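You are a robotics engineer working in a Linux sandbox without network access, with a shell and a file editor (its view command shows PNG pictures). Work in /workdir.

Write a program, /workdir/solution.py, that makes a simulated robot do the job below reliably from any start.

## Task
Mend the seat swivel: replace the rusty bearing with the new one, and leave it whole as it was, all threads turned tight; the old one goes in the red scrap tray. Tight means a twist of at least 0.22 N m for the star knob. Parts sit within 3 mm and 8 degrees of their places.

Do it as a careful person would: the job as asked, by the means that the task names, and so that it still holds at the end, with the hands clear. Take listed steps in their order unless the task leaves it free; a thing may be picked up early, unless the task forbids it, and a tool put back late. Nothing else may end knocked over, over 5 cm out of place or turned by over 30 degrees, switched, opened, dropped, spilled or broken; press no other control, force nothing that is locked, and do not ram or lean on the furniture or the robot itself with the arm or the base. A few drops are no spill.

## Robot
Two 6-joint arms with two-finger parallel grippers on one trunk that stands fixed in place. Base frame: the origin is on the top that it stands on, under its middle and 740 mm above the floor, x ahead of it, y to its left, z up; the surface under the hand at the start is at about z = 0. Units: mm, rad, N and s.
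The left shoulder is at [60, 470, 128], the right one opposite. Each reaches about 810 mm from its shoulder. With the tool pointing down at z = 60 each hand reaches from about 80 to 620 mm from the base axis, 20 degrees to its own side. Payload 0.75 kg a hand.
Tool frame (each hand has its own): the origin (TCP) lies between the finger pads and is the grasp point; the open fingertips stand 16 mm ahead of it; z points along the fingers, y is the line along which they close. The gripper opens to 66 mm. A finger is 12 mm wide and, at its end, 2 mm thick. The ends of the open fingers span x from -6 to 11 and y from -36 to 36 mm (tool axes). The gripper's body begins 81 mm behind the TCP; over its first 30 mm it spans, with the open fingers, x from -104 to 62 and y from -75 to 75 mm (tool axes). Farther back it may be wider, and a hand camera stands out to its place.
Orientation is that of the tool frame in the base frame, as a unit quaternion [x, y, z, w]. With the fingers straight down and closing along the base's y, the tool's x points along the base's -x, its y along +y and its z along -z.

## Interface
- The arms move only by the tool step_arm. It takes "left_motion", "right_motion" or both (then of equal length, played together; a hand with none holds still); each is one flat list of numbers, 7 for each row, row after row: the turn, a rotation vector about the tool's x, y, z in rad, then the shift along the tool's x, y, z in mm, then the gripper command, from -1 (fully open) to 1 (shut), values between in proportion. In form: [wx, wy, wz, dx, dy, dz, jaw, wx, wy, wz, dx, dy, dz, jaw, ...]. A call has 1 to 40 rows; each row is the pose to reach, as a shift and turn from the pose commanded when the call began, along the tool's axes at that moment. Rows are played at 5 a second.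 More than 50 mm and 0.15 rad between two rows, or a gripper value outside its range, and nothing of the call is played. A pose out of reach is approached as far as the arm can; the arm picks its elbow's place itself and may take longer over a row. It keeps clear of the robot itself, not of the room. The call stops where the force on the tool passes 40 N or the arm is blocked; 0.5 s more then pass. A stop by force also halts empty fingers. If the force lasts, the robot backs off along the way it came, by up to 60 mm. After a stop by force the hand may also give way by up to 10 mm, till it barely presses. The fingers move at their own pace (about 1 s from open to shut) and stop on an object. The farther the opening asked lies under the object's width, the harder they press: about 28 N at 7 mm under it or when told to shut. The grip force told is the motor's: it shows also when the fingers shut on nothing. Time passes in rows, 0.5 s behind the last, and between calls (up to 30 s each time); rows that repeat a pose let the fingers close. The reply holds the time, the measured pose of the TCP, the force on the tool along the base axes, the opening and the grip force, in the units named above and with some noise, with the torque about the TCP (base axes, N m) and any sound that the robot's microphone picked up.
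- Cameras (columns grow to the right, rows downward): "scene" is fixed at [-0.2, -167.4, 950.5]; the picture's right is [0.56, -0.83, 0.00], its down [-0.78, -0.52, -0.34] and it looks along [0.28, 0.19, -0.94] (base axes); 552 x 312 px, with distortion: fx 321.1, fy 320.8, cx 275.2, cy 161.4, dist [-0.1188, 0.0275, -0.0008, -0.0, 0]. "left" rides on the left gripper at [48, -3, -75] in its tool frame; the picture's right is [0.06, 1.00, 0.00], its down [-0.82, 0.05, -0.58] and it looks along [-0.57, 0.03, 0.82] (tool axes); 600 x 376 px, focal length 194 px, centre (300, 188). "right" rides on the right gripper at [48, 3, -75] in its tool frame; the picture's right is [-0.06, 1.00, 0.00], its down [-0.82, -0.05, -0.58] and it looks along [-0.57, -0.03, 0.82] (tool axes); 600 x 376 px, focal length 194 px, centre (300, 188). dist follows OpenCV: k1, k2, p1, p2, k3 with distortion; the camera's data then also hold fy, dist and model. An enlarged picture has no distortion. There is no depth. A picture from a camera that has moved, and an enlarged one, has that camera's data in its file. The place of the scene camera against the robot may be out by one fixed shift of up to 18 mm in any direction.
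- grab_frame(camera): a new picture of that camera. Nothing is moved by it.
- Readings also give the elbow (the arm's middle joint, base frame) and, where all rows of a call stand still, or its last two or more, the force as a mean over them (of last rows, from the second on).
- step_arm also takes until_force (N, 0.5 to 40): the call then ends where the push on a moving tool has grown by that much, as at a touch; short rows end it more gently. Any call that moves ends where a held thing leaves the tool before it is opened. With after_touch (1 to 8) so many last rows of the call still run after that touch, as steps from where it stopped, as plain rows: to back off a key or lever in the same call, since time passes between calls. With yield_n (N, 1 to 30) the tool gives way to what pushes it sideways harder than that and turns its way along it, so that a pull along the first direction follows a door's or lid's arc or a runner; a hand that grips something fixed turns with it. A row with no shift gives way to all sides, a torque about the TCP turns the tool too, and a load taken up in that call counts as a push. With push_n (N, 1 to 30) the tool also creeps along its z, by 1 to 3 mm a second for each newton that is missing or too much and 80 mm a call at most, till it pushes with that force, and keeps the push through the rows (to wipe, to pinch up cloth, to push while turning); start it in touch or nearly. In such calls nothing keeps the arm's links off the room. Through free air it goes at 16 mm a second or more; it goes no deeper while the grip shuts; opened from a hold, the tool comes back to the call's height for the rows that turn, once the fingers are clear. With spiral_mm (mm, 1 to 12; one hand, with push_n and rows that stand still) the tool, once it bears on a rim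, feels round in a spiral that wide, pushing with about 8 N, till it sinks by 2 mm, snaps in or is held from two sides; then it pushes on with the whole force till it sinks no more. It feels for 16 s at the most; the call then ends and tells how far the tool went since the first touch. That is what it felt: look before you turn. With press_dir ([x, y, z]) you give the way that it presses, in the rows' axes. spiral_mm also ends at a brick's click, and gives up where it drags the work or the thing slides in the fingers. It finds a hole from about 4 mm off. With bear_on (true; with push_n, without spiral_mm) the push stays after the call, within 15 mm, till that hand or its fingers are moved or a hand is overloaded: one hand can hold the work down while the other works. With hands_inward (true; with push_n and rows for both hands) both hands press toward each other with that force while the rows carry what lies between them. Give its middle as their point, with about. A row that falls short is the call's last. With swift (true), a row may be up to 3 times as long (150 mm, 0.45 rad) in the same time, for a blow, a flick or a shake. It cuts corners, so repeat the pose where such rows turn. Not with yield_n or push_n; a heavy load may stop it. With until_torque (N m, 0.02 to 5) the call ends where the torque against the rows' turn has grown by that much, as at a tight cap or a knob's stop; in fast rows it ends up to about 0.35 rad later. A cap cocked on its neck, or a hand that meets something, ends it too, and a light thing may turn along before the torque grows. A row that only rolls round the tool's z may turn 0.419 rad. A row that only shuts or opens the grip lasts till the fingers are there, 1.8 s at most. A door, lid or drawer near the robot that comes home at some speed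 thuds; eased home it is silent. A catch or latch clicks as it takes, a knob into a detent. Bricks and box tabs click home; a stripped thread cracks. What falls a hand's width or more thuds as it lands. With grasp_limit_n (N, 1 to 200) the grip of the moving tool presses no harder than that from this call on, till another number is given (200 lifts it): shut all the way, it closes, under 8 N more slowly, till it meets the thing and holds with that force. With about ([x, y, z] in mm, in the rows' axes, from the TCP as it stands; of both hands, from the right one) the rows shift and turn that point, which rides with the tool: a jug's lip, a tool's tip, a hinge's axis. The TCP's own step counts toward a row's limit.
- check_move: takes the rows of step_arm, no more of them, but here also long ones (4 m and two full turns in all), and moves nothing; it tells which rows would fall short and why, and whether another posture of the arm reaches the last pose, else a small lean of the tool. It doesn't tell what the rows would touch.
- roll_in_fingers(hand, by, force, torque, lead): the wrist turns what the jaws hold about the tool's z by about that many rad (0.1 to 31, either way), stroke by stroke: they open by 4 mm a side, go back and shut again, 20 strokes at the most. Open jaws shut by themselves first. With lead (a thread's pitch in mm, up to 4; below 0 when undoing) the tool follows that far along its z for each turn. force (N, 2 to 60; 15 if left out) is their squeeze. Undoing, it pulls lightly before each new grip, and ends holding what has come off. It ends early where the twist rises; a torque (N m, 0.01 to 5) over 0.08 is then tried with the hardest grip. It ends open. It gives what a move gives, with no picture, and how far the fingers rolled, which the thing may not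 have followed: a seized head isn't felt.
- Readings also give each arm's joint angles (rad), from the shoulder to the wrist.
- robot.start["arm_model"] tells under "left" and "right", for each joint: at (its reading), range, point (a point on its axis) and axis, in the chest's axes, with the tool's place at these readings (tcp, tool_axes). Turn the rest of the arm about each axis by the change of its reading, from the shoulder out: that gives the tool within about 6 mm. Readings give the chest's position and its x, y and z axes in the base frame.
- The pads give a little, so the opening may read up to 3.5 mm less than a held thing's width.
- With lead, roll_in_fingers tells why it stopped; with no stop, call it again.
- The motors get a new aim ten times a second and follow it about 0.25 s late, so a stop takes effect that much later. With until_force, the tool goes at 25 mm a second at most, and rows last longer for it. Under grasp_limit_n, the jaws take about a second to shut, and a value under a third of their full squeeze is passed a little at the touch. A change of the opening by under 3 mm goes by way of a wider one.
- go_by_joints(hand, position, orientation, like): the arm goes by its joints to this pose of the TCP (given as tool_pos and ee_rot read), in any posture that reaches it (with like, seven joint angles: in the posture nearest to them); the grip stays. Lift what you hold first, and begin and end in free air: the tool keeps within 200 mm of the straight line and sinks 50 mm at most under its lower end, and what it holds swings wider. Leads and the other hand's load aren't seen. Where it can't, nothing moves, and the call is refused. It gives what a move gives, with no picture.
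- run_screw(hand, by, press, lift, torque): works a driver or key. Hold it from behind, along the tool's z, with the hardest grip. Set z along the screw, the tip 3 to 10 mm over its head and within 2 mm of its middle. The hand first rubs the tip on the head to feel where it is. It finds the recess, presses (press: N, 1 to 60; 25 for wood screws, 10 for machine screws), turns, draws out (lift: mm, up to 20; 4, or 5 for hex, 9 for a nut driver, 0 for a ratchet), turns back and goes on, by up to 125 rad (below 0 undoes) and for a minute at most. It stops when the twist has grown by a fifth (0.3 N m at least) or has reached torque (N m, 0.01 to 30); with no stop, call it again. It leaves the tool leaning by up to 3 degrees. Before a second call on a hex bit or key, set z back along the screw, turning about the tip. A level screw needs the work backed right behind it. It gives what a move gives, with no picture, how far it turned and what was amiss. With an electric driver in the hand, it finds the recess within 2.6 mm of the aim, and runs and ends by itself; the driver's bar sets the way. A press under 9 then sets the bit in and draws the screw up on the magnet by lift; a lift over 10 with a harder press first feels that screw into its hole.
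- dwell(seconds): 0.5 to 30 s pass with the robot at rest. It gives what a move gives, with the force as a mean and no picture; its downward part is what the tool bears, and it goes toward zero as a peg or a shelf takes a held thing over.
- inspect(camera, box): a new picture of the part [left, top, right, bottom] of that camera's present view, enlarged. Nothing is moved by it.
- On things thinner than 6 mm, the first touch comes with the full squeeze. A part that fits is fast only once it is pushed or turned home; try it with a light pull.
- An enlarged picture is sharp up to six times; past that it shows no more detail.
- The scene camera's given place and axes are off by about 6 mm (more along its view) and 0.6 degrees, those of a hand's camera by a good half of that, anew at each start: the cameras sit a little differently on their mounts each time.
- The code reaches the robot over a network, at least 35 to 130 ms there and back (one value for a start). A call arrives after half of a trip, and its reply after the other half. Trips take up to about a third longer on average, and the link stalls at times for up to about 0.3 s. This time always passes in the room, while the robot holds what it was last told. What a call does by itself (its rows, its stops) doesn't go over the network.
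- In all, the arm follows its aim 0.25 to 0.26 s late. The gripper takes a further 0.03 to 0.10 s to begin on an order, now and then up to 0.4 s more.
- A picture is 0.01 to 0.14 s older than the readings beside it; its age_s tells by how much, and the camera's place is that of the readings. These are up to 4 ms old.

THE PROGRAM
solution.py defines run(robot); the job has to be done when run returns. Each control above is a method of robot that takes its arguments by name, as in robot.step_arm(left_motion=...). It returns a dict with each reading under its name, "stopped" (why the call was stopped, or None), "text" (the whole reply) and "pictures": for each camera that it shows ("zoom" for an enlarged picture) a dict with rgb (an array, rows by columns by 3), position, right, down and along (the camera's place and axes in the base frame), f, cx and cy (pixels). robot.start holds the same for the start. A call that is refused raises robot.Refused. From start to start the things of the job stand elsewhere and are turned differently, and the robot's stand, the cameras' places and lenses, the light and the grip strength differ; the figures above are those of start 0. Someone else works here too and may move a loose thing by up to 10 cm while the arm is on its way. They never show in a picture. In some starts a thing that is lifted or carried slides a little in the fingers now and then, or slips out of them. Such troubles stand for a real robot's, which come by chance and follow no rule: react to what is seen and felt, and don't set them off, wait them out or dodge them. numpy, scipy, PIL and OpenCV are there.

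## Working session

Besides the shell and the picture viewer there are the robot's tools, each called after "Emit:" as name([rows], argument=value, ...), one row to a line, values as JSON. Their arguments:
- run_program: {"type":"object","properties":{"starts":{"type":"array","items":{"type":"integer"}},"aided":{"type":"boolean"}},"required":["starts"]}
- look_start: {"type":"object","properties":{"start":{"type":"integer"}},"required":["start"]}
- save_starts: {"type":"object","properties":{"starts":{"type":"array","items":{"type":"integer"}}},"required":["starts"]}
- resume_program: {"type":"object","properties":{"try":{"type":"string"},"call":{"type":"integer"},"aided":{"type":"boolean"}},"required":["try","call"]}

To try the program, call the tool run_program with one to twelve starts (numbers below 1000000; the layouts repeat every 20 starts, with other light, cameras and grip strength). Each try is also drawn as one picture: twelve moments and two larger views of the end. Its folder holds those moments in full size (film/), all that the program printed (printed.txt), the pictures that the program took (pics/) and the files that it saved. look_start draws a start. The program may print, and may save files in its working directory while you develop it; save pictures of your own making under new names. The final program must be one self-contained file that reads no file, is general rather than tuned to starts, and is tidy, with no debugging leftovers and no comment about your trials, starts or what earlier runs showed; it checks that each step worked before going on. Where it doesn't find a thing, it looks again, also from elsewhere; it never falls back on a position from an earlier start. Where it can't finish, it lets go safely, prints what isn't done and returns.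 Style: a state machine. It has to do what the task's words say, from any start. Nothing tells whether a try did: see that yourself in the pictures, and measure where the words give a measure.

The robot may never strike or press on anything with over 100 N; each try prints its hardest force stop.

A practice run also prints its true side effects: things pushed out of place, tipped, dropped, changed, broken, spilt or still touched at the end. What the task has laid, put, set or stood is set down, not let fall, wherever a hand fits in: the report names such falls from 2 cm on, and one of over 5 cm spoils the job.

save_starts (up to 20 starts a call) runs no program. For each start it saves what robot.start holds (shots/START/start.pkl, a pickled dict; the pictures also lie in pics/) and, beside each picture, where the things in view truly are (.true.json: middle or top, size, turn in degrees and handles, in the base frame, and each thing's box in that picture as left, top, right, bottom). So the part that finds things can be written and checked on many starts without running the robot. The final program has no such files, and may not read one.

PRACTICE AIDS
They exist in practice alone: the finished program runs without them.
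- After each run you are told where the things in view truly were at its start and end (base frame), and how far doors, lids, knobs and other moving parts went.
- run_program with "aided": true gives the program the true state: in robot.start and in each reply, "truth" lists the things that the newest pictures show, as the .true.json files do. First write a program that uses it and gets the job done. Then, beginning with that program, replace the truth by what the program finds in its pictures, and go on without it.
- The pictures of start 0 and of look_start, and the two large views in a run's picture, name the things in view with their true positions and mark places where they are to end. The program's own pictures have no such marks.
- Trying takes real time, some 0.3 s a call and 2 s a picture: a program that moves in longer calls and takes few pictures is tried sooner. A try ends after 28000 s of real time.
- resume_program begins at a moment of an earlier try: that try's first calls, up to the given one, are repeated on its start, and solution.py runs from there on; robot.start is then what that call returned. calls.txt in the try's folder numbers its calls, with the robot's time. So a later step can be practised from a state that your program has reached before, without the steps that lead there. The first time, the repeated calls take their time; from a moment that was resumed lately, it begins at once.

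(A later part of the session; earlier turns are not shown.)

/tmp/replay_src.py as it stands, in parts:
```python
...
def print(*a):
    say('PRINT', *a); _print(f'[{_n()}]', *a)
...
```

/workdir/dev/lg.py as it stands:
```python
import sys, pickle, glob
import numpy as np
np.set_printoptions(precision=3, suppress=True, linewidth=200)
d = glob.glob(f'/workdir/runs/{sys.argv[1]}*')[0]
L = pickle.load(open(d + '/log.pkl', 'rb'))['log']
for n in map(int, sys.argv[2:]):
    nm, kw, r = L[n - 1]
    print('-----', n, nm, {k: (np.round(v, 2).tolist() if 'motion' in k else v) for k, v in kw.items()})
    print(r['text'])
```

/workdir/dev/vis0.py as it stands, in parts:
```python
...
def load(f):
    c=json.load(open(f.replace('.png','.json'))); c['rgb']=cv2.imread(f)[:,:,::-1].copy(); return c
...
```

```bash
cd /workdir && awk '/\[367\] shut/,0' runs/010_start0/say.txt | grep -v "see stand" | cut -c1-200 | grep -v "STATE grasp" 
```

```text
[367] shut brass collar 26.9 [ 0.38 -0.56  0.04]
[367] STATE lift brass collar post right t 471.0
[370]   see brass collar 186/186=1.00 tint [0.28 1.19] off [-0.15  0.59  0.  ] [-0.28  0.03  0.  ]
[370] STATE carry brass collar post right t 473.7
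[370] aim brass collar post 0.0 [331.36  -5.22 101.  ]
[374]   see brass collar 185/185=1.00 tint [0.31 1.55] off [-0.05 -0.11  0.15] [-0.17 -0.01  0.  ]
[374] STATE line_up brass collar post right t 480.1
[375] sight right innov [ 0.13 -0.18 -0.02] [-0.93  0.09  0.16] left [-0.49 -0.2   0.09] J6 -0.06
[376] settle 1 [-0.14 -0.07 -0.19] [ 0.39 -0.12 -0.92] push 5.8
[377]   see brass collar 184/185=0.99 tint [0.32 1.42] off [ 0.    0.03 -0.02] [ 0.02 -0.02  0.  ]
[378] sight right innov [ 0.18 -0.17 -0.05] [-0.15 -0.36 -0.24] left [-0.26 -0.34 -0.19] J6 -0.06
[378] STATE insert brass collar post right t 482.3
[379]   lower 21.6 [0.81 0.23] push 4.6 5.8 [2.4 3.7 2.5]
[380]   lower 16.9 [ 0.25 -0.5 ] push 4.8 5.8 [2.7 5.2 1.7]
[381]   lower 15.2 [ 0.22 -0.06] push 4.8 5.8 [1.9 3.8 2.7]
[382]   lower 11.2 [-0.05 -0.58] push 3.0 5.8 [0.6 2.1 2.3]
[383]   lower 5.5 [-0.16 -0.4 ] push 2.9 5.8 [1.2 1.3 2.4]
[384]   lower 3.5 [0.11 0.26] push 4.2 5.8 [1.6 2.6 2.8]
[385]   lower 1.7 [0.48 0.61] push 3.2 5.8 [0.4 0.2 3.6]
[386]   lower -0.3 [0.28 0.55] push 8.6 5.8 [1.3 1.9 7.8]
[387]   lower -0.3 [0.48 0.79] push 16.0 5.8 [ 3.   5.4 12.8]
[387] inserted brass collar over seat -0.3 [0.48 0.79]
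[388]   eased 3.9 118.8
[392] sight right innov [-0.1   0.1  -0.01] [0.27 0.02 0.05] left [0.1  0.09 0.03] J6 -0.06
[393]   see brass collar 266/267=1.00 tint [0.33 1.43] off [ 0.6   0.77 -0.45] [-0.11  0.05  0.  ]
[393] seated brass collar [  0.59   0.77 100.55] 0.3424121372773063
[393] STATE choose brass collar post right t 496.5
[393] plan star knob post strain 12.7 right [0. 0.]
[393] STATE approach star knob post right t 496.5
[398]   see star knob 217/229=0.95 tint [ 0.01 -0.04] off [-0.84  1.59  1.29] [-0.    0.42  0.09]
[400]   see star knob 230/232=0.99 tint [ 0.   -0.06] off [ 0.39 -0.06 -1.1 ] [-0.14 -0.2  -0.07]
[402] settle 1 [-0.24 -0.02 -0.33] [ 0.    0.3  -0.13] push 6.3
[403] shut star knob 38.4 [-0.01 -0.53 -1.56]
[403] STATE lift star knob post right t 510.2
[406]   see star knob 178/178=1.00 tint [ 0.01 -0.06] off [ 0.25  0.39 -0.67] [-0.14 -0.16  0.35]
[406] STATE carry star knob post right t 512.8
[406] aim star knob post 15.6 [331.36  -5.22 109.5 ]
[410]   see star knob 171/176=0.97 tint [ 0.03 -0.02] off [ 0.1  0.2 -0. ] [ 0.39 -0.08  0.26]
[410] STATE line_up star knob post right t 519.5
[412] sight right innov [-0.03  0.19  0.15] [ 0.18  0.72 -0.46] left [ 0.14  0.1  -0.02] J6 -2.75
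[413] settle 1 [-0.37 -0.09  0.33] [-0.03 -0.24 -0.2 ] push 14.1
[414]   see star knob 168/175=0.96 tint [ 0.02 -0.02] off [ 0.24 -0.16 -0.02] [-0.33 -0.41 -0.25]
[415] sight right innov [ 0.05  0.17 -0.  ] [0.34 0.28 0.22] left [0.22 0.15 0.11] J6 -2.75
[415] STATE insert star knob post right t 523.8
[416]   lower 5.7 [0.23 0.31] push 15.1 14.1 [11.6 19.   3.4]
[417]   lower 2.5 [0.39 0.4 ] push 14.5 14.1 [12.5 17.7  2.9]
[418]   lower 0.2 [0.63 0.8 ] push 13.7 14.1 [12.8 18.7  1.4]
[419]   lower 0.2 [0.64 0.82] push 15.9 14.1 [10.8 19.4  3.9]
[420]   lower 0.1 [0.65 0.87] push 17.2 14.1 [11.4 16.6  6.4]
[421]   lower 0.1 [0.68 0.79] push 15.8 14.1 [ 9.4 14.5  6.7]
[422]   lower 0.1 [0.72 0.84] push 17.4 14.1 [ 9.3 16.4  7.4]
[423]   lower 0.1 [0.74 0.79] push 19.4 14.1 [ 8.6 14.7 10.4]
[424]   lower 0.1 [0.75 0.81] push 18.4 14.1 [ 7.1 12.5 11.6]
[425]   lower 0.1 [0.68 0.84] push 20.0 14.1 [ 6.6 10.8 13.6]
[426]   lower -0.0 [0.77 0.86] push 20.0 14.1 [ 5.   7.8 15.7]
[427]   lower -0.1 [0.79 0.81] push 22.1 14.1 [ 5.4  8.8 17.3]
[427] inserted star knob over seat 8.4 [0.79 0.81]
[427] STATE start_thread star knob post right t 535.8
[429] started [  1.01   2.8  113.53] 1.6 0.08
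[429]   eased 1.6 135.6
[430]   pull -0.1 -2.1
[431]   pull -0.1 -6.2
[432]   pull -0.1 -9.3
[434] STATE wind star knob post right t 549.1
[437] sight right innov [ 0.26 -0.03  0.04] [-0.49 -0.5  -0.21] left [-0.04 -0.21 -0.02] J6 -2.28
[438]   see star knob 269/292=0.92 tint [ 0.03 -0.02] off [ 2.84 -0.12  3.02] [-0.02 -0.1   0.12]
[438] knob [  0.35   0.09 116.46] -100.8094258735464
[444] settle 5 [-0.25  0.13  0.08] [-0.39 -0.97  0.31] push 7.2
[445] shut star knob 38.8 [ 0.44 -0.09 -0.63]
[445] STATE screw star knob post right t 566.8
[447] stroke 138.5 5.5 0.03
[448] STATE wind star knob post right t 573.0
[451] sight right innov [0.27 0.04 0.01] [ 0.52  0.33 -0.15] left [ 0.11 -0.28 -0.05] J6 -2.28
[452]   see star knob 266/285=0.93 tint [ 0.03 -0.01] off [ 0.94 -0.94 -0.59] [-0.31  0.07  1.13]
[452] knob [  0.05  -0.27 115.59] -28.116599939373852
[453] settle 1 [-0.12  0.04  0.11] [ 0.44 -0.25 -1.09] push 6.8
[454] shut star knob 39.1 [-0.    0.64 -0.8 ]
[454] STATE screw star knob post right t 580.9
[456] stroke 137.6 3.6 0.08
[457] STATE wind star knob post right t 588.0
[460] sight right innov [ 0.07 -0.08 -0.01] [-0.43 -0.73  0.08] left [-0.13 -0.16  0.05] J6 -2.28
[461]   see star knob 261/281=0.93 tint [ 0.03 -0.02] off [-0.68 -0.02 -0.89] [0.1  0.27 2.21]
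[461] knob [  0.32  -0.01 114.51] 45.206713308119355
[463] settle 2 [ 0.15 -0.15  0.04] [ 0.42 -0.18  0.59] push 7.8
[464] shut star knob 38.6 [-0.05  0.1   0.09]
[464] STATE screw star knob post right t 598.2
[466] stroke 137.2 -0.1 0.03
[467] STATE wind star knob post right t 605.2
[470] sight right innov [-0.01 -0.01 -0.14] [ 0.01  0.01 -0.03] left [-0.02  0.02 -0.02] J6 -2.28
[471]   see star knob 265/286=0.93 tint [ 0.03 -0.01] off [-0.84 -0.17 -0.47] [ 0.12 -0.13  0.98]
[471] knob [  0.36  -0.15 113.6 ] 115.51194174881354
[474] settle 3 [ 0.02 -0.21  0.12] [ 0.71  0.04 -1.3 ] push 5.1
[475] shut star knob 38.4 [-0.32  0.19 -1.53]
[475] STATE screw star knob post right t 617.1
[477] stroke 134.8 0.8 0.05
[478] STATE wind star knob post right t 623.8
[481] sight right innov [ 0.   -0.11  0.15] [-0.09 -0.13  0.24] left [-0.17 -0.02  0.17] J6 -2.28
[482]   see star knob 268/287=0.93 tint [ 0.02 -0.01] off [-0.33  0.67 -0.92] [-0.02 -0.23  0.  ]
[482] knob [  0.49   0.04 112.38] -173.33496115241437
[485] settle 3 [-0.25  0.19 -0.05] [ 0.02 -0.01  0.15] push 10.5
[486] shut star knob 38.1 [ 0.13 -0.01 -6.8 ]
[486] STATE screw star knob post right t 635.9
[488] stroke 128.1 4.9 0.03
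[489] STATE wind star knob post right t 642.6
[492] sight right innov [ 0.01 -0.01  0.02] [-0.03  0.04  0.07] left [-0.02 -0.02  0.05] J6 -2.28
[493]   see star knob 268/286=0.94 tint [ 0.02 -0.01] off [ 0.63  0.88 -0.44] [-0.25  0.01  0.69]
[493] knob [  0.34   0.02 111.45] -100.54846232201953
[496] settle 3 [0.23 0.04 0.35] [0.34 0.7  0.56] push 12.7
[497] shut star knob 38.2 [-0.48  0.03 -0.91]
[497] STATE screw star knob post right t 654.2
[499] stroke 133.4 4.8 0.05
[500] STATE wind star knob post right t 671.4
[503] sight right innov [-0.05 -0.01 -0.07] [-0.28 -0.09  0.06] left [-0.04  0.08  0.05] J6 -2.27
[504]   see star knob 266/282=0.94 tint [ 0.02 -0.01] off [ 0.66 -0.87 -0.81] [-0.07  0.15  0.61]
[504] knob [  0.14   0.04 110.52] -29.029512754235878
[509] settle 5 [-0.16  0.32 -0.04] [ 0.1   0.17 -0.37] push -3.2
[510] shut star knob 38.4 [-0.42 -0.22 -2.07]
[510] STATE screw star knob post right t 687.1
[511]   >> step_arm {'until_torque': 0.15} stopped in row 33 (right hand): the torque grew by the amount asked; the commanded pose is now the measured one | stopped in row 33 (right hand): the torque 
[511] STATE tighten star knob post right t 695.0
[511]   tighten -0.024 -0.233 0.0
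[512]   tighten -0.026 0.081 0.032
[513]   tighten -0.021 0.217 0.055
[514]   tighten 0.009 0.298 0.055
[515]   tighten 0.037 0.327 0.06
[516]   tighten 0.065 0.338 0.061
[517]   tighten 0.089 0.361 0.066
[518]   unwound 0.091 -0.198
[519] STATE choose star knob post right t 701.7
[519] STATE review star knob post right t 701.7
[523] sight right innov [-0.44  0.25 -0.02] [1.13 1.1  0.19] left [0.64 0.93 0.21] J6 -0.09
[524]   see star knob 219/222=0.99 tint [-0.01 -0.09] off [-1.07 -0.49  0.85] [-0.37  0.04  1.18]
[524] final star knob [ -0.52  -0.62 110.96] -165.93813504190445
[525]   see spider 308/327=0.94 tint [0.18 0.08] off [ 0.17  0.39 -0.12] [-0.18 -0.   -0.37]
[525] final spider [-0.52  0.23 71.83] -0.781541489076781
[525] STATE finish star knob post right t 705.3
[527] PRINT The swivel is mended.
[527] PRINT real 861 cpu 35 sim 710.0 pics 106
```

```bash
cd /workdir && grep -n -B3 -A3 REFUSED runs/010_start8/say.txt | head -30 | cut -c1-200; awk '/STATE line_up star/,0' runs/010_start4/say.txt | grep -v -E "see |STATE grasp|sight" | cut -c1-200
```

```text
27-[24] knob [  0.91  -1.02 110.33] -19.573432448617165
28-[24] STATE grasp star knob table left t 22.1
29-[25]   >> step_arm {} None | left hand out of reach, approached as far as the arm can: row 1 (row 1: joint 6 at its end (1 is at the shoulder); short by 8.0 mm and 0.07 rad)
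30:[25] REFUSED step_arm row 1 steps farther than a row can; nothing moved
31-[25] PRINT Setback: row 1 steps farther than a row can; nothing moved
32-[25] STATE recover star knob table left t 23.6
33-[25] STATE choose star knob table left t 23.6
--
44-[32] knob [  0.93  -0.98 110.26] -19.476311679219013
45-[32] STATE grasp star knob table left t 32.4
46-[33]   >> step_arm {} None | left hand out of reach, approached as far as the arm can: row 1 (row 1: joint 6 at its end (1 is at the shoulder); short by 9.0 mm and 0.07 rad)
47:[33] REFUSED step_arm row 1 steps farther than a row can; nothing moved
48-[33] PRINT Setback: row 1 steps farther than a row can; nothing moved
49-[33] STATE recover star knob table left t 33.8
50-[33] STATE choose star knob table left t 33.8
--
61-[40] knob [  0.66  -0.94 110.15] -19.545455169540215
62-[40] STATE grasp star knob table left t 42.6
63-[41]   >> step_arm {} None | left hand out of reach, approached as far as the arm can: row 1 (row 1: joint 6 at its end (1 is at the shoulder); short by 8.0 mm and 0.07 rad)
64:[41] REFUSED step_arm row 1 steps farther than a row can; nothing moved
65-[41] PRINT Setback: row 1 steps farther than a row can; nothing moved
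66-[41] STATE recover star knob table left t 44.1
67-[41] END
[481] STATE line_up star knob post right t 619.5
[484] settle 1 [-0.05  0.32  0.26] [ 0.32 -0.17 -1.74] push 15.1
[486] STATE insert star knob post right t 624.0
[487]   lower 3.4 [ 2.05 -0.86] push 14.9 15.1 [11.9 18.6  3.1]
[488]   lower 2.7 [ 1.96 -0.61] push 15.9 15.1 [11.3 17.2  4.9]
[489]   lower 2.7 [ 1.31 -0.93] push 15.7 15.1 [ 9.5 15.1  6.2]
[490]   lower 2.7 [ 1.32 -0.82] push 2.3 15.1 [2.5 2.1 0.1]
[491]   lower 2.7 [-2.01 -0.21] push -5.7 15.1 [-3.9 -6.8 -1.4]
[492]   lower 2.7 [-2.11 -0.11] push -5.5 15.1 [-4.  -6.4 -0.9]
[493]   lower 2.6 [-1.38  0.9 ] push -10.2 15.1 [ -9.2 -14.3  -0.9]
[494]   lower 2.6 [-1.2   1.11] push 16.9 15.1 [ 3.9  8.2 12.9]
[495]   lower 2.5 [-1.02  1.42] push 5.8 15.1 [-1.4 -3.1  7.8]
[496]   lower 2.4 [-0.82  1.73] push 19.1 15.1 [ 3.4  7.  15.9]
[497]   lower -0.9 [0.74 1.07] push 0.8 15.1 [-6.8 -9.4  6.8]
[498]   lower -1.0 [0.84 1.07] push 16.0 15.1 [ 2.3  3.9 14.5]
[499]   lower -1.0 [0.85 1.08] push 22.8 15.1 [ 3.2  6.8 19.8]
[499] inserted star knob over seat 7.5 [0.85 1.08]
[499] STATE start_thread star knob post right t 637.2
[501] started [  0.53   1.68 115.01] 22.7 0.07
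[503]   eased 1.1 138.1
[504]   pull 0.0 -2.1
[505]   pull -0.1 -6.6
[506]   pull -0.0 -10.0
[508] STATE wind star knob post right t 651.8
[512] knob [  0.71   0.5  116.56] -23.71473103836863
[514] settle 1 [ 0.05 -0.14 -0.04] [0.35 0.55 0.72] push 8.1
[515] shut star knob 38.1 [-0.25 -0.33  0.75]
[515] STATE screw star knob post right t 661.8
[517] stroke 139.3 1.5 0.06
[518] STATE wind star knob post right t 668.9
[522] knob [  0.47   0.18 115.62] 45.74360090919828
[527] settle 5 [-0.25 -0.13 -0.03] [ 0.86 -0.39 -1.24] push 10.6
[528] shut star knob 38.1 [ 0.12  0.12 -5.88]
[528] STATE screw star knob post right t 684.9
[530] stroke 132.0 3.6 0.03
[531] STATE wind star knob post right t 691.3
[535] knob [  0.47   0.03 114.61] 118.38387848689617
[537] settle 2 [ 0.04 -0.05  0.1 ] [-0.44 -0.16  1.33] push 8.4
[538] shut star knob 38.9 [0.13 0.02 0.14]
[538] STATE screw star knob post right t 701.6
[540] stroke 137.1 -7.9 0.03
[541] STATE wind star knob post right t 707.5
[545] knob [  0.29   0.05 113.91] -169.8483906454665
[549] settle 4 [-0.07  0.02  0.12] [ 0.25  0.22 -1.37] push 7.7
[550] shut star knob 38.9 [-0.11 -0.28 -4.34]
[550] STATE screw star knob post right t 721.4
[552] stroke 131.9 8.2 0.02
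[553] STATE wind star knob post right t 727.8
[557] knob [  0.28  -0.1  112.57] -97.83741580974387
[558] settle 1 [ 0.05 -0.22 -0.03] [0.48 0.29 0.55] push 8.8
[559] shut star knob 38.1 [-0.51  0.04  0.26]
[559] STATE screw star knob post right t 735.9
[561] stroke 135.1 -7.6 0.03
[562] STATE wind star knob post right t 742.6
[566] knob [  0.22  -0.12 111.68] -25.478226825794817
[570] settle 4 [ 0.03 -0.02  0.24] [ 0.33  0.08 -0.72] push 8.9
[571] shut star knob 38.9 [ 0.6  -0.07 -0.9 ]
[571] STATE screw star knob post right t 757.0
[573] stroke 132.9 18.6 0.05
[574] STATE wind star knob post right t 774.2
[578] knob [  0.31  -0.09 110.77] 46.65932593522795
[582] settle 4 [-0.08 -0.05  0.1 ] [-0.68  0.05  0.79] push 7.0
[583] shut star knob 38.9 [ 0.42 -0.1   0.7 ]
[583] STATE screw star knob post right t 788.0
[584]   >> step_arm {'until_torque': 0.15} stopped in row 33 (right hand): the torque grew by the amount asked; the commanded pose is now the measured one | stopped in row 33 (right hand): the torque 
[584] STATE tighten star knob post right t 796.3
[584]   tighten -0.07 -0.143 0.0
[585]   tighten -0.072 0.056 0.032
[586]   tighten -0.054 0.244 0.046
[587]   tighten -0.03 0.302 0.052
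[588]   tighten 0.0 0.315 0.05
[589]   tighten 0.024 0.373 0.057
[590]   unwound 0.026 -0.127
[591] STATE choose star knob post right t 802.3
[591] STATE review star knob post right t 802.3
[596] final star knob [ -0.84  -0.7  111.11] -89.29268331232468
[597] final spider [-0.36 -0.06 71.8 ] -1.6350206631498774
[597] STATE finish star knob post right t 806.0
[599] PRINT The swivel is mended.
[599] PRINT real 991 cpu 37 sim 810.8 pics 122
```

```bash
cd /workdir && sed -n 17,31p runs/010_start8/say.txt | cut -c1-200; python dev/lg.py 010_start8 21 22 25 | grep -v -E "^right|chest"; python - <<'EOF'
import pickle
s=pickle.load(open('/workdir/runs/010_start8/log.pkl','rb'))['start']
print(s['arm_model']['left']['range'], s['arm_model']['right']['range'])
EOF
```

```text
[16] plan star knob table strain 0.0 left [0. 0.]
[16] STATE approach star knob table left t 12.2
[19]   see stand 207/221=0.94
[19] sight left innov [-0.93 -0.9  -0.12] [-3.03  1.85 -0.93] left [-1.08  0.7  -0.12] J6 -0.39
[20]   see star knob 248/272=0.91 tint [ 0.01 -0.07] off [ 0.02 -0.02  0.7 ] [  0.23   0.96 -18.1 ]
[20] STATE wind star knob table left t 17.8
[22]   >> step_arm {} None | left hand out of reach, approached as far as the arm can: row 1 (row 1: joint 6 at its end (1 is at the shoulder); short by 1.0 mm and 0.157 rad)
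[23]   see stand 232/235=0.99
[23] sight left innov [-0.03 -0.47  0.15] [-1.65  1.05 -0.81] left [-0.21  0.07  0.02] J6 -3.05
[24]   see star knob 279/290=0.96 tint [ 0.02 -0.05] off [ 1.16 -0.68  0.13] [0.06 0.21 0.16]
[24] knob [  0.91  -1.02 110.33] -19.573432448617165
[24] STATE grasp star knob table left t 22.1
[25]   >> step_arm {} None | left hand out of reach, approached as far as the arm can: row 1 (row 1: joint 6 at its end (1 is at the shoulder); short by 8.0 mm and 0.07 rad)
[25] REFUSED step_arm row 1 steps farther than a row can; nothing moved
[25] PRINT Setback: row 1 steps farther than a row can; nothing moved
----- 21 step_arm {'left_motion': [-0.0, 0.0, 0.35, 0.0, 0.0, 0.0, -1.0, 0.0, -0.0, 0.71, 0.0, 0.0, 0.0, -1.0, 0.0, -0.0, 1.06, 0.0, 0.0, 0.0, -1.0, 0.0, -0.0, 1.41, 0.0, 0.0, 0.0, -1.0, 0.0, 0.0, 1.77, 0.0, 0.0, 0.0, -1.0, 0.0, 0.0, 2.12, 0.0, 0.0, 0.0, -1.0, 0.0, 0.0, 2.47, 0.0, 0.0, 0.0, -1.0]}
time: 21.4
left_tool_pos: [347.0, 41.9, 164.2]
left_ee_rot: [0.939, -0.344, 0.008, 0.0]
left_contact_force: [-7.9, 11.2, -4.4]
left_wrist_torque: [-0.23, -0.09, -0.02]
left_grip_width: 65.9
left_gripper_force: 0.0
left_joint angles: [0.984, 0.576, 0.0, 0.941, -0.01, 1.611, -2.861]
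left_elbow: [177.9, 292.1, 346.9]
left joints allow a turn about the tool's z of: [0.175, -5.934]
----- 22 step_arm {'left_motion': [-0.0, -0.0, 0.35, 0.0, 0.0, 0.0, -1.0]}
time: 22.1
left_tool_pos: [346.7, 41.7, 164.1]
left_ee_rot: [0.901, -0.434, 0.008, 0.0]
left_contact_force: [-2.7, 4.2, -1.2]
left_wrist_torque: [0.09, 0.05, 0.0]
left_grip_width: 65.9
left_gripper_force: 0.0
left_joint angles: [0.984, 0.576, 0.0, 0.941, -0.007, 1.611, -3.054]
left_elbow: [177.9, 292.1, 346.9]
left hand out of reach, approached as far as the arm can: row 1 (row 1: joint 6 at its end (1 is at the shoulder); short by 1.0 mm and 0.157 rad)
left joints allow a turn about the tool's z of: [0.0, -6.109]
----- 25 step_arm {'left_motion': [-0.0, -0.01, 0.08, 2.14, -0.86, 9.19, -1.0, -0.0, -0.01, 0.16, 4.29, -1.72, 18.38, -1.0, -0.0, -0.01, 0.16, 4.29, -1.72, 18.38, -1.0]}
time: 23.6
left_tool_pos: [347.4, 40.7, 164.0]
left_ee_rot: [0.901, -0.434, 0.011, -0.001]
left_contact_force: [3.0, -4.9, 4.8]
left_wrist_torque: [0.24, 0.22, 0.06]
left_grip_width: 65.9
left_gripper_force: 0.0
left_joint angles: [0.986, 0.576, 0.0, 0.941, -0.014, 1.606, -3.056]
left_elbow: [177.9, 292.1, 346.9]
left hand out of reach, approached as far as the arm can: row 1 (row 1: joint 6 at its end (1 is at the shoulder); short by 8.0 mm and 0.07 rad)
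left joints allow a turn about the tool's z of: [0.0, -6.109]
[[-3.05433, 3.05433], [-1.81514, 1.22173], [0.0, 0.0], [0.03491, 3.10669], [-3.05433, 3.05433], [-1.8326, 2.19911], [-3.05433, 3.05433]] [[-3.05433, 3.05433], [-1.81514, 1.22173], [0.0, 0.0], [0.03491, 3.10669], [-3.05433, 3.05433], [-1.8326, 2.19911], [-3.05433, 3.05433]]
```

```bash
cd /workdir && grep -E "lower|STATE (lay|insert)|inserted" runs/010_start4/say.txt | awk '/STATE/{printf "\n%s %s %s: ", $3,$4,$5; next} /inserted/{next} {gsub(/[\[\]]/," "); printf "%s(%d) ", $3, $NF}'; echo; grep -E "settle" runs/010_start[04]/say.txt | awk '{print $3}' | sort | uniq -c; grep shut runs/010_start4/say.txt | cut -c1-100
```

```text
lay star knob: 16.3(3) 8.9(3) 2.7(3) 0.9(7) 0.8(14) 
lay brass collar: 16.4(3) 8.7(3) 2.3(3) -0.7(2) -1.1(13) 
lay spider table: 14.9(1) 7.0(1) 3.2(9) 2.7(15) 0.7(17) 
lay rusty bearing: 15.3(2) 7.5(2) 2.9(3) 2.8(8) 2.7(13) 
insert new bearing: 64.6(0) 58.5(0) 49.8(0) 49.0(-2) 49.0(0) 47.8(-1) 46.6(0) 44.7(-3) 43.4(0) 42.3(2) 39.1(3) 31.2(3) 23.9(2) 15.7(2) 7.8(2) 2.7(2) 0.3(2) -0.2(10) -0.2(14) -0.2(16) -0.3(18) -1.2(20) -1.5(20) -2.8(22) -4.7(22) -9.2(17) 
insert spider post: 44.3(0) 37.2(0) 33.8(1) 29.8(0) 26.7(0) 24.5(0) 22.2(-1) 15.5(-1) 9.9(-1) 4.9(0) 3.5(3) 2.8(4) 2.7(5) 2.6(8) 2.5(10) 2.5(12) 2.4(13) 2.0(15) 0.0(16) -0.5(17) -0.6(19) -0.6(22) -0.7(26) 
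insert brass collar: 22.3(1) 18.3(1) 15.1(1) 12.5(1) 5.6(1) 3.4(1) 1.1(1) -0.2(3) -0.1(5) -0.1(7) -0.1(10) -0.1(12) -0.3(14) -0.3(15) -0.2(16) 
insert star knob: 3.4(3) 2.7(4) 2.7(6) 2.7(0) 2.7(-1) 2.7(0) 2.6(0) 2.6(12) 2.5(7) 2.4(15) -0.9(6) -1.0(14) -1.0(19) 
     15 1
     11 2
     10 3
     10 4
      4 5
      5 6
[25] shut star knob 38.5 [-0.19  0.18  0.45]
[42] shut star knob 38.5 [-0.33 -0.2  -0.96]
[57] shut star knob 38.9 [ 0.26  0.18 -0.03]
[70] shut star knob 38.1 [-0.72 -0.2  -1.06]
[83] shut star knob 38.5 [-0.01 -0.12 -3.13]
[98] shut star knob 39.2 [ 1.59  0.13 -1.69]
[110] shut star knob 38.5 [ 0.1  -0.14 -2.78]
[127] shut star knob 38.5 [-0.28  0.16 -1.51]
[139] shut star knob 38.5 [0.15 0.3  0.51]
[152] shut star knob 38.5 [ 0.43 -0.17 -0.32]
[165] shut star knob 38.5 [ 0.05 -0.29 -1.28]
[203] shut brass collar 28.5 [-0.24  0.12 -0.7 ]
[238] shut spider 39.6 [-0.65  0.46 -0.81]
[267] shut rusty bearing 51.4 [-0.94 -0.04 -1.28]
[298] shut new bearing 50.3 [-0.41  0.91 -0.82]
[353] shut spider 39.6 [-0.21 -0.46 -0.47]
[427] shut brass collar 28.9 [ 0.69  0.73 -0.29]
[474] shut star knob 38.5 [ 0.64 -0.3  -1.02]
[515] shut star knob 38.1 [-0.25 -0.33  0.75]
[528] shut star knob 38.1 [ 0.12  0.12 -5.88]
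[538] shut star knob 38.9 [0.13 0.02 0.14]
[550] shut star knob 38.9 [-0.11 -0.28 -4.34]
[559] shut star knob 38.1 [-0.51  0.04  0.26]
[571] shut star knob 38.9 [ 0.6  -0.07 -0.9 ]
[583] shut star knob 38.9 [ 0.42 -0.1   0.7 ]
```

```bash
cd /workdir && awk '/STATE grasp spider/,/STATE choose/' runs/010_start4/say.txt | cut -c1-170
```

```text
[232] STATE grasp spider table right t 317.0
[237] settle 4 [-0.18  0.32 -0.25] [-0.07 -0.48 -0.79] push 5.8
[238] shut spider 39.6 [-0.65  0.46 -0.81]
[238] STATE lift spider table right t 329.2
[241]   see spider 387/412=0.94 tint [0.21 0.1 ] off [ 0.38  0.29 -0.49] [-0.32  0.25 -0.29]
[241] STATE carry spider table right t 332.1
[241] aim spider table 4.3 [ 220. -320.    0.]
[244]   see spider 375/394=0.95 tint [0.18 0.06] off [-0.13 -0.44 -9.12] [-0.39  0.23 -5.08]
[244] STATE lay spider table right t 337.8
[246]   lower 14.9 [-0.44  1.47] push 0.9 2.5 [0.2 0.  1.8]
[247]   lower 7.0 [-0.25  1.23] push 2.1 2.5 [0.3 0.9 1.9]
[248]   lower 3.2 [0.7  0.39] push 4.8 2.5 [-2.1 -1.2  9.6]
[249]   lower 2.7 [1.11 0.9 ] push 4.1 2.5 [-4.1 -5.2 15.4]
[250]   lower 0.7 [1.38 1.86] push 10.4 2.5 [-2.5 -2.9 17.5]
[253]   eased -0.1 39.8
[256]   see spider 524/550=0.95 tint [0.17 0.05] off [-0.36 -1.28  3.25] [-0.14 -0.14 -2.65]
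[256] STATE choose spider table right t 352.2
[350] STATE grasp spider post right t 467.9
[352] settle 1 [-0.12  0.12  0.28] [-0.38  0.13  0.03] push 3.5
[353] shut spider 39.6 [-0.21 -0.46 -0.47]
[353] STATE lift spider post right t 473.6
[356]   see spider 390/409=0.95 tint [0.21 0.09] off [-0.24  0.3  -0.73] [ 0.16 -0.27 -0.11]
[356] STATE carry spider post right t 476.2
[356] aim spider post 2.4 [341.27  -6.18  72.  ]
[360]   see spider 379/411=0.92 tint [0.21 0.1 ] off [-0.05 -0.03 -0.15] [-0.17 -0.04 -0.  ]
[360] STATE line_up spider post right t 484.1
[361]   see stand 154/156=0.99
[361] sight right innov [ 0.02 -0.23  0.19] [-1.26 -0.47 -1.05] left [-0.76 -0.1  -0.36] J6 -0.62
[365] settle 4 [-0.21  0.    0.1 ] [-0.31 -0.52 -2.08] push 11.5
[366]   see spider 390/411=0.95 tint [0.21 0.1 ] off [ 0.01  0.02 -0.02] [ 0.01  0.02 -0.01]
[367]   see stand 149/149=1.00
[367] sight right innov [ 0.26 -0.16 -0.13] [-0.14 -0.14  0.65] left [-0.22 -0.34  0.45] J6 -0.63
[367] STATE insert spider post right t 492.6
[368]   lower 44.3 [ 0.25 -0.37] push 12.1 11.5 [10.4 17.3  0.7]
[369]   lower 37.2 [ 0.24 -0.33] push 8.3 11.5 [ 7.9 13.4 -0.9]
[370]   lower 33.8 [ 0.13 -0.05] push 11.9 11.5 [ 9.8 15.1  1. ]
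[371]   lower 29.8 [0.31 0.45] push 10.0 11.5 [ 9.7 14.2 -0.4]
[372]   lower 26.7 [-0.17 -0.42] push 10.9 11.5 [10.2 15.5 -0.7]
[373]   lower 24.5 [-0.16 -0.58] push 10.6 11.5 [ 9.6 14.4 -0.3]
[374]   lower 22.2 [-0.07 -0.63] push 10.2 11.5 [ 9.1 15.2 -1.1]
[375]   lower 15.5 [-0.36 -0.51] push 9.9 11.5 [ 8.7 14.1 -1. ]
[376]   lower 9.9 [-0.25 -0.3 ] push 9.1 11.5 [ 8.8 13.6 -1.7]
[377]   lower 4.9 [-0.47 -0.4 ] push 9.6 11.5 [ 7.8 12.3 -0.3]
[378]   lower 3.5 [-0.25 -0.18] push 12.6 11.5 [ 7.5 12.1  3.1]
[379]   lower 2.8 [-0.29  0.45] push 13.1 11.5 [ 7.3 11.7  4.1]
[380]   lower 2.7 [-0.19  0.45] push 12.1 11.5 [6.4 8.4 5.8]
[381]   lower 2.6 [-0.17  0.46] push 14.6 11.5 [5.4 9.3 8. ]
[382]   lower 2.5 [-0.06  0.48] push 15.2 11.5 [ 4.3  7.4 10.3]
[383]   lower 2.5 [0.04 0.48] push 16.2 11.5 [ 4.5  5.7 12.3]
[384]   lower 2.4 [0.15 0.76] push 14.6 11.5 [ 2.5  2.9 13.2]
[385]   lower 2.0 [0.18 0.87] push 14.9 11.5 [ 0.3  1.3 15.4]
[386]   lower 0.0 [0.03 1.5 ] push 16.4 11.5 [ 1.6  1.6 16.2]
[387]   lower -0.5 [0.13 1.63] push 16.0 11.5 [-0.3  0.7 17.2]
[388]   lower -0.6 [0.04 1.73] push 16.5 11.5 [-1.2 -1.3 19.7]
[389]   lower -0.6 [0.08 1.63] push 17.0 11.5 [-1.8 -3.9 22.4]
[390]   lower -0.7 [0.15 1.63] push 20.4 11.5 [-1.6 -4.1 26.1]
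[390] inserted spider over seat -0.7 [0.15 1.63]
[394]   eased 4.5 102.1
[399]   see stand 217/237=0.92
[399] sight right innov [ 0.1   0.08 -0.  ] [-0.03 -0.1   0.21] left [ 0.02 -0.09  0.13] J6 -0.65
[400]   see spider 503/535=0.94 tint [0.21 0.1 ] off [-0.6  -0.11 -0.17] [-0.4   0.03 -1.36]
[400] seated spider [-0.6  -0.11 71.83] -1.5419283735208413
[400] STATE choose spider post right t 527.5
```

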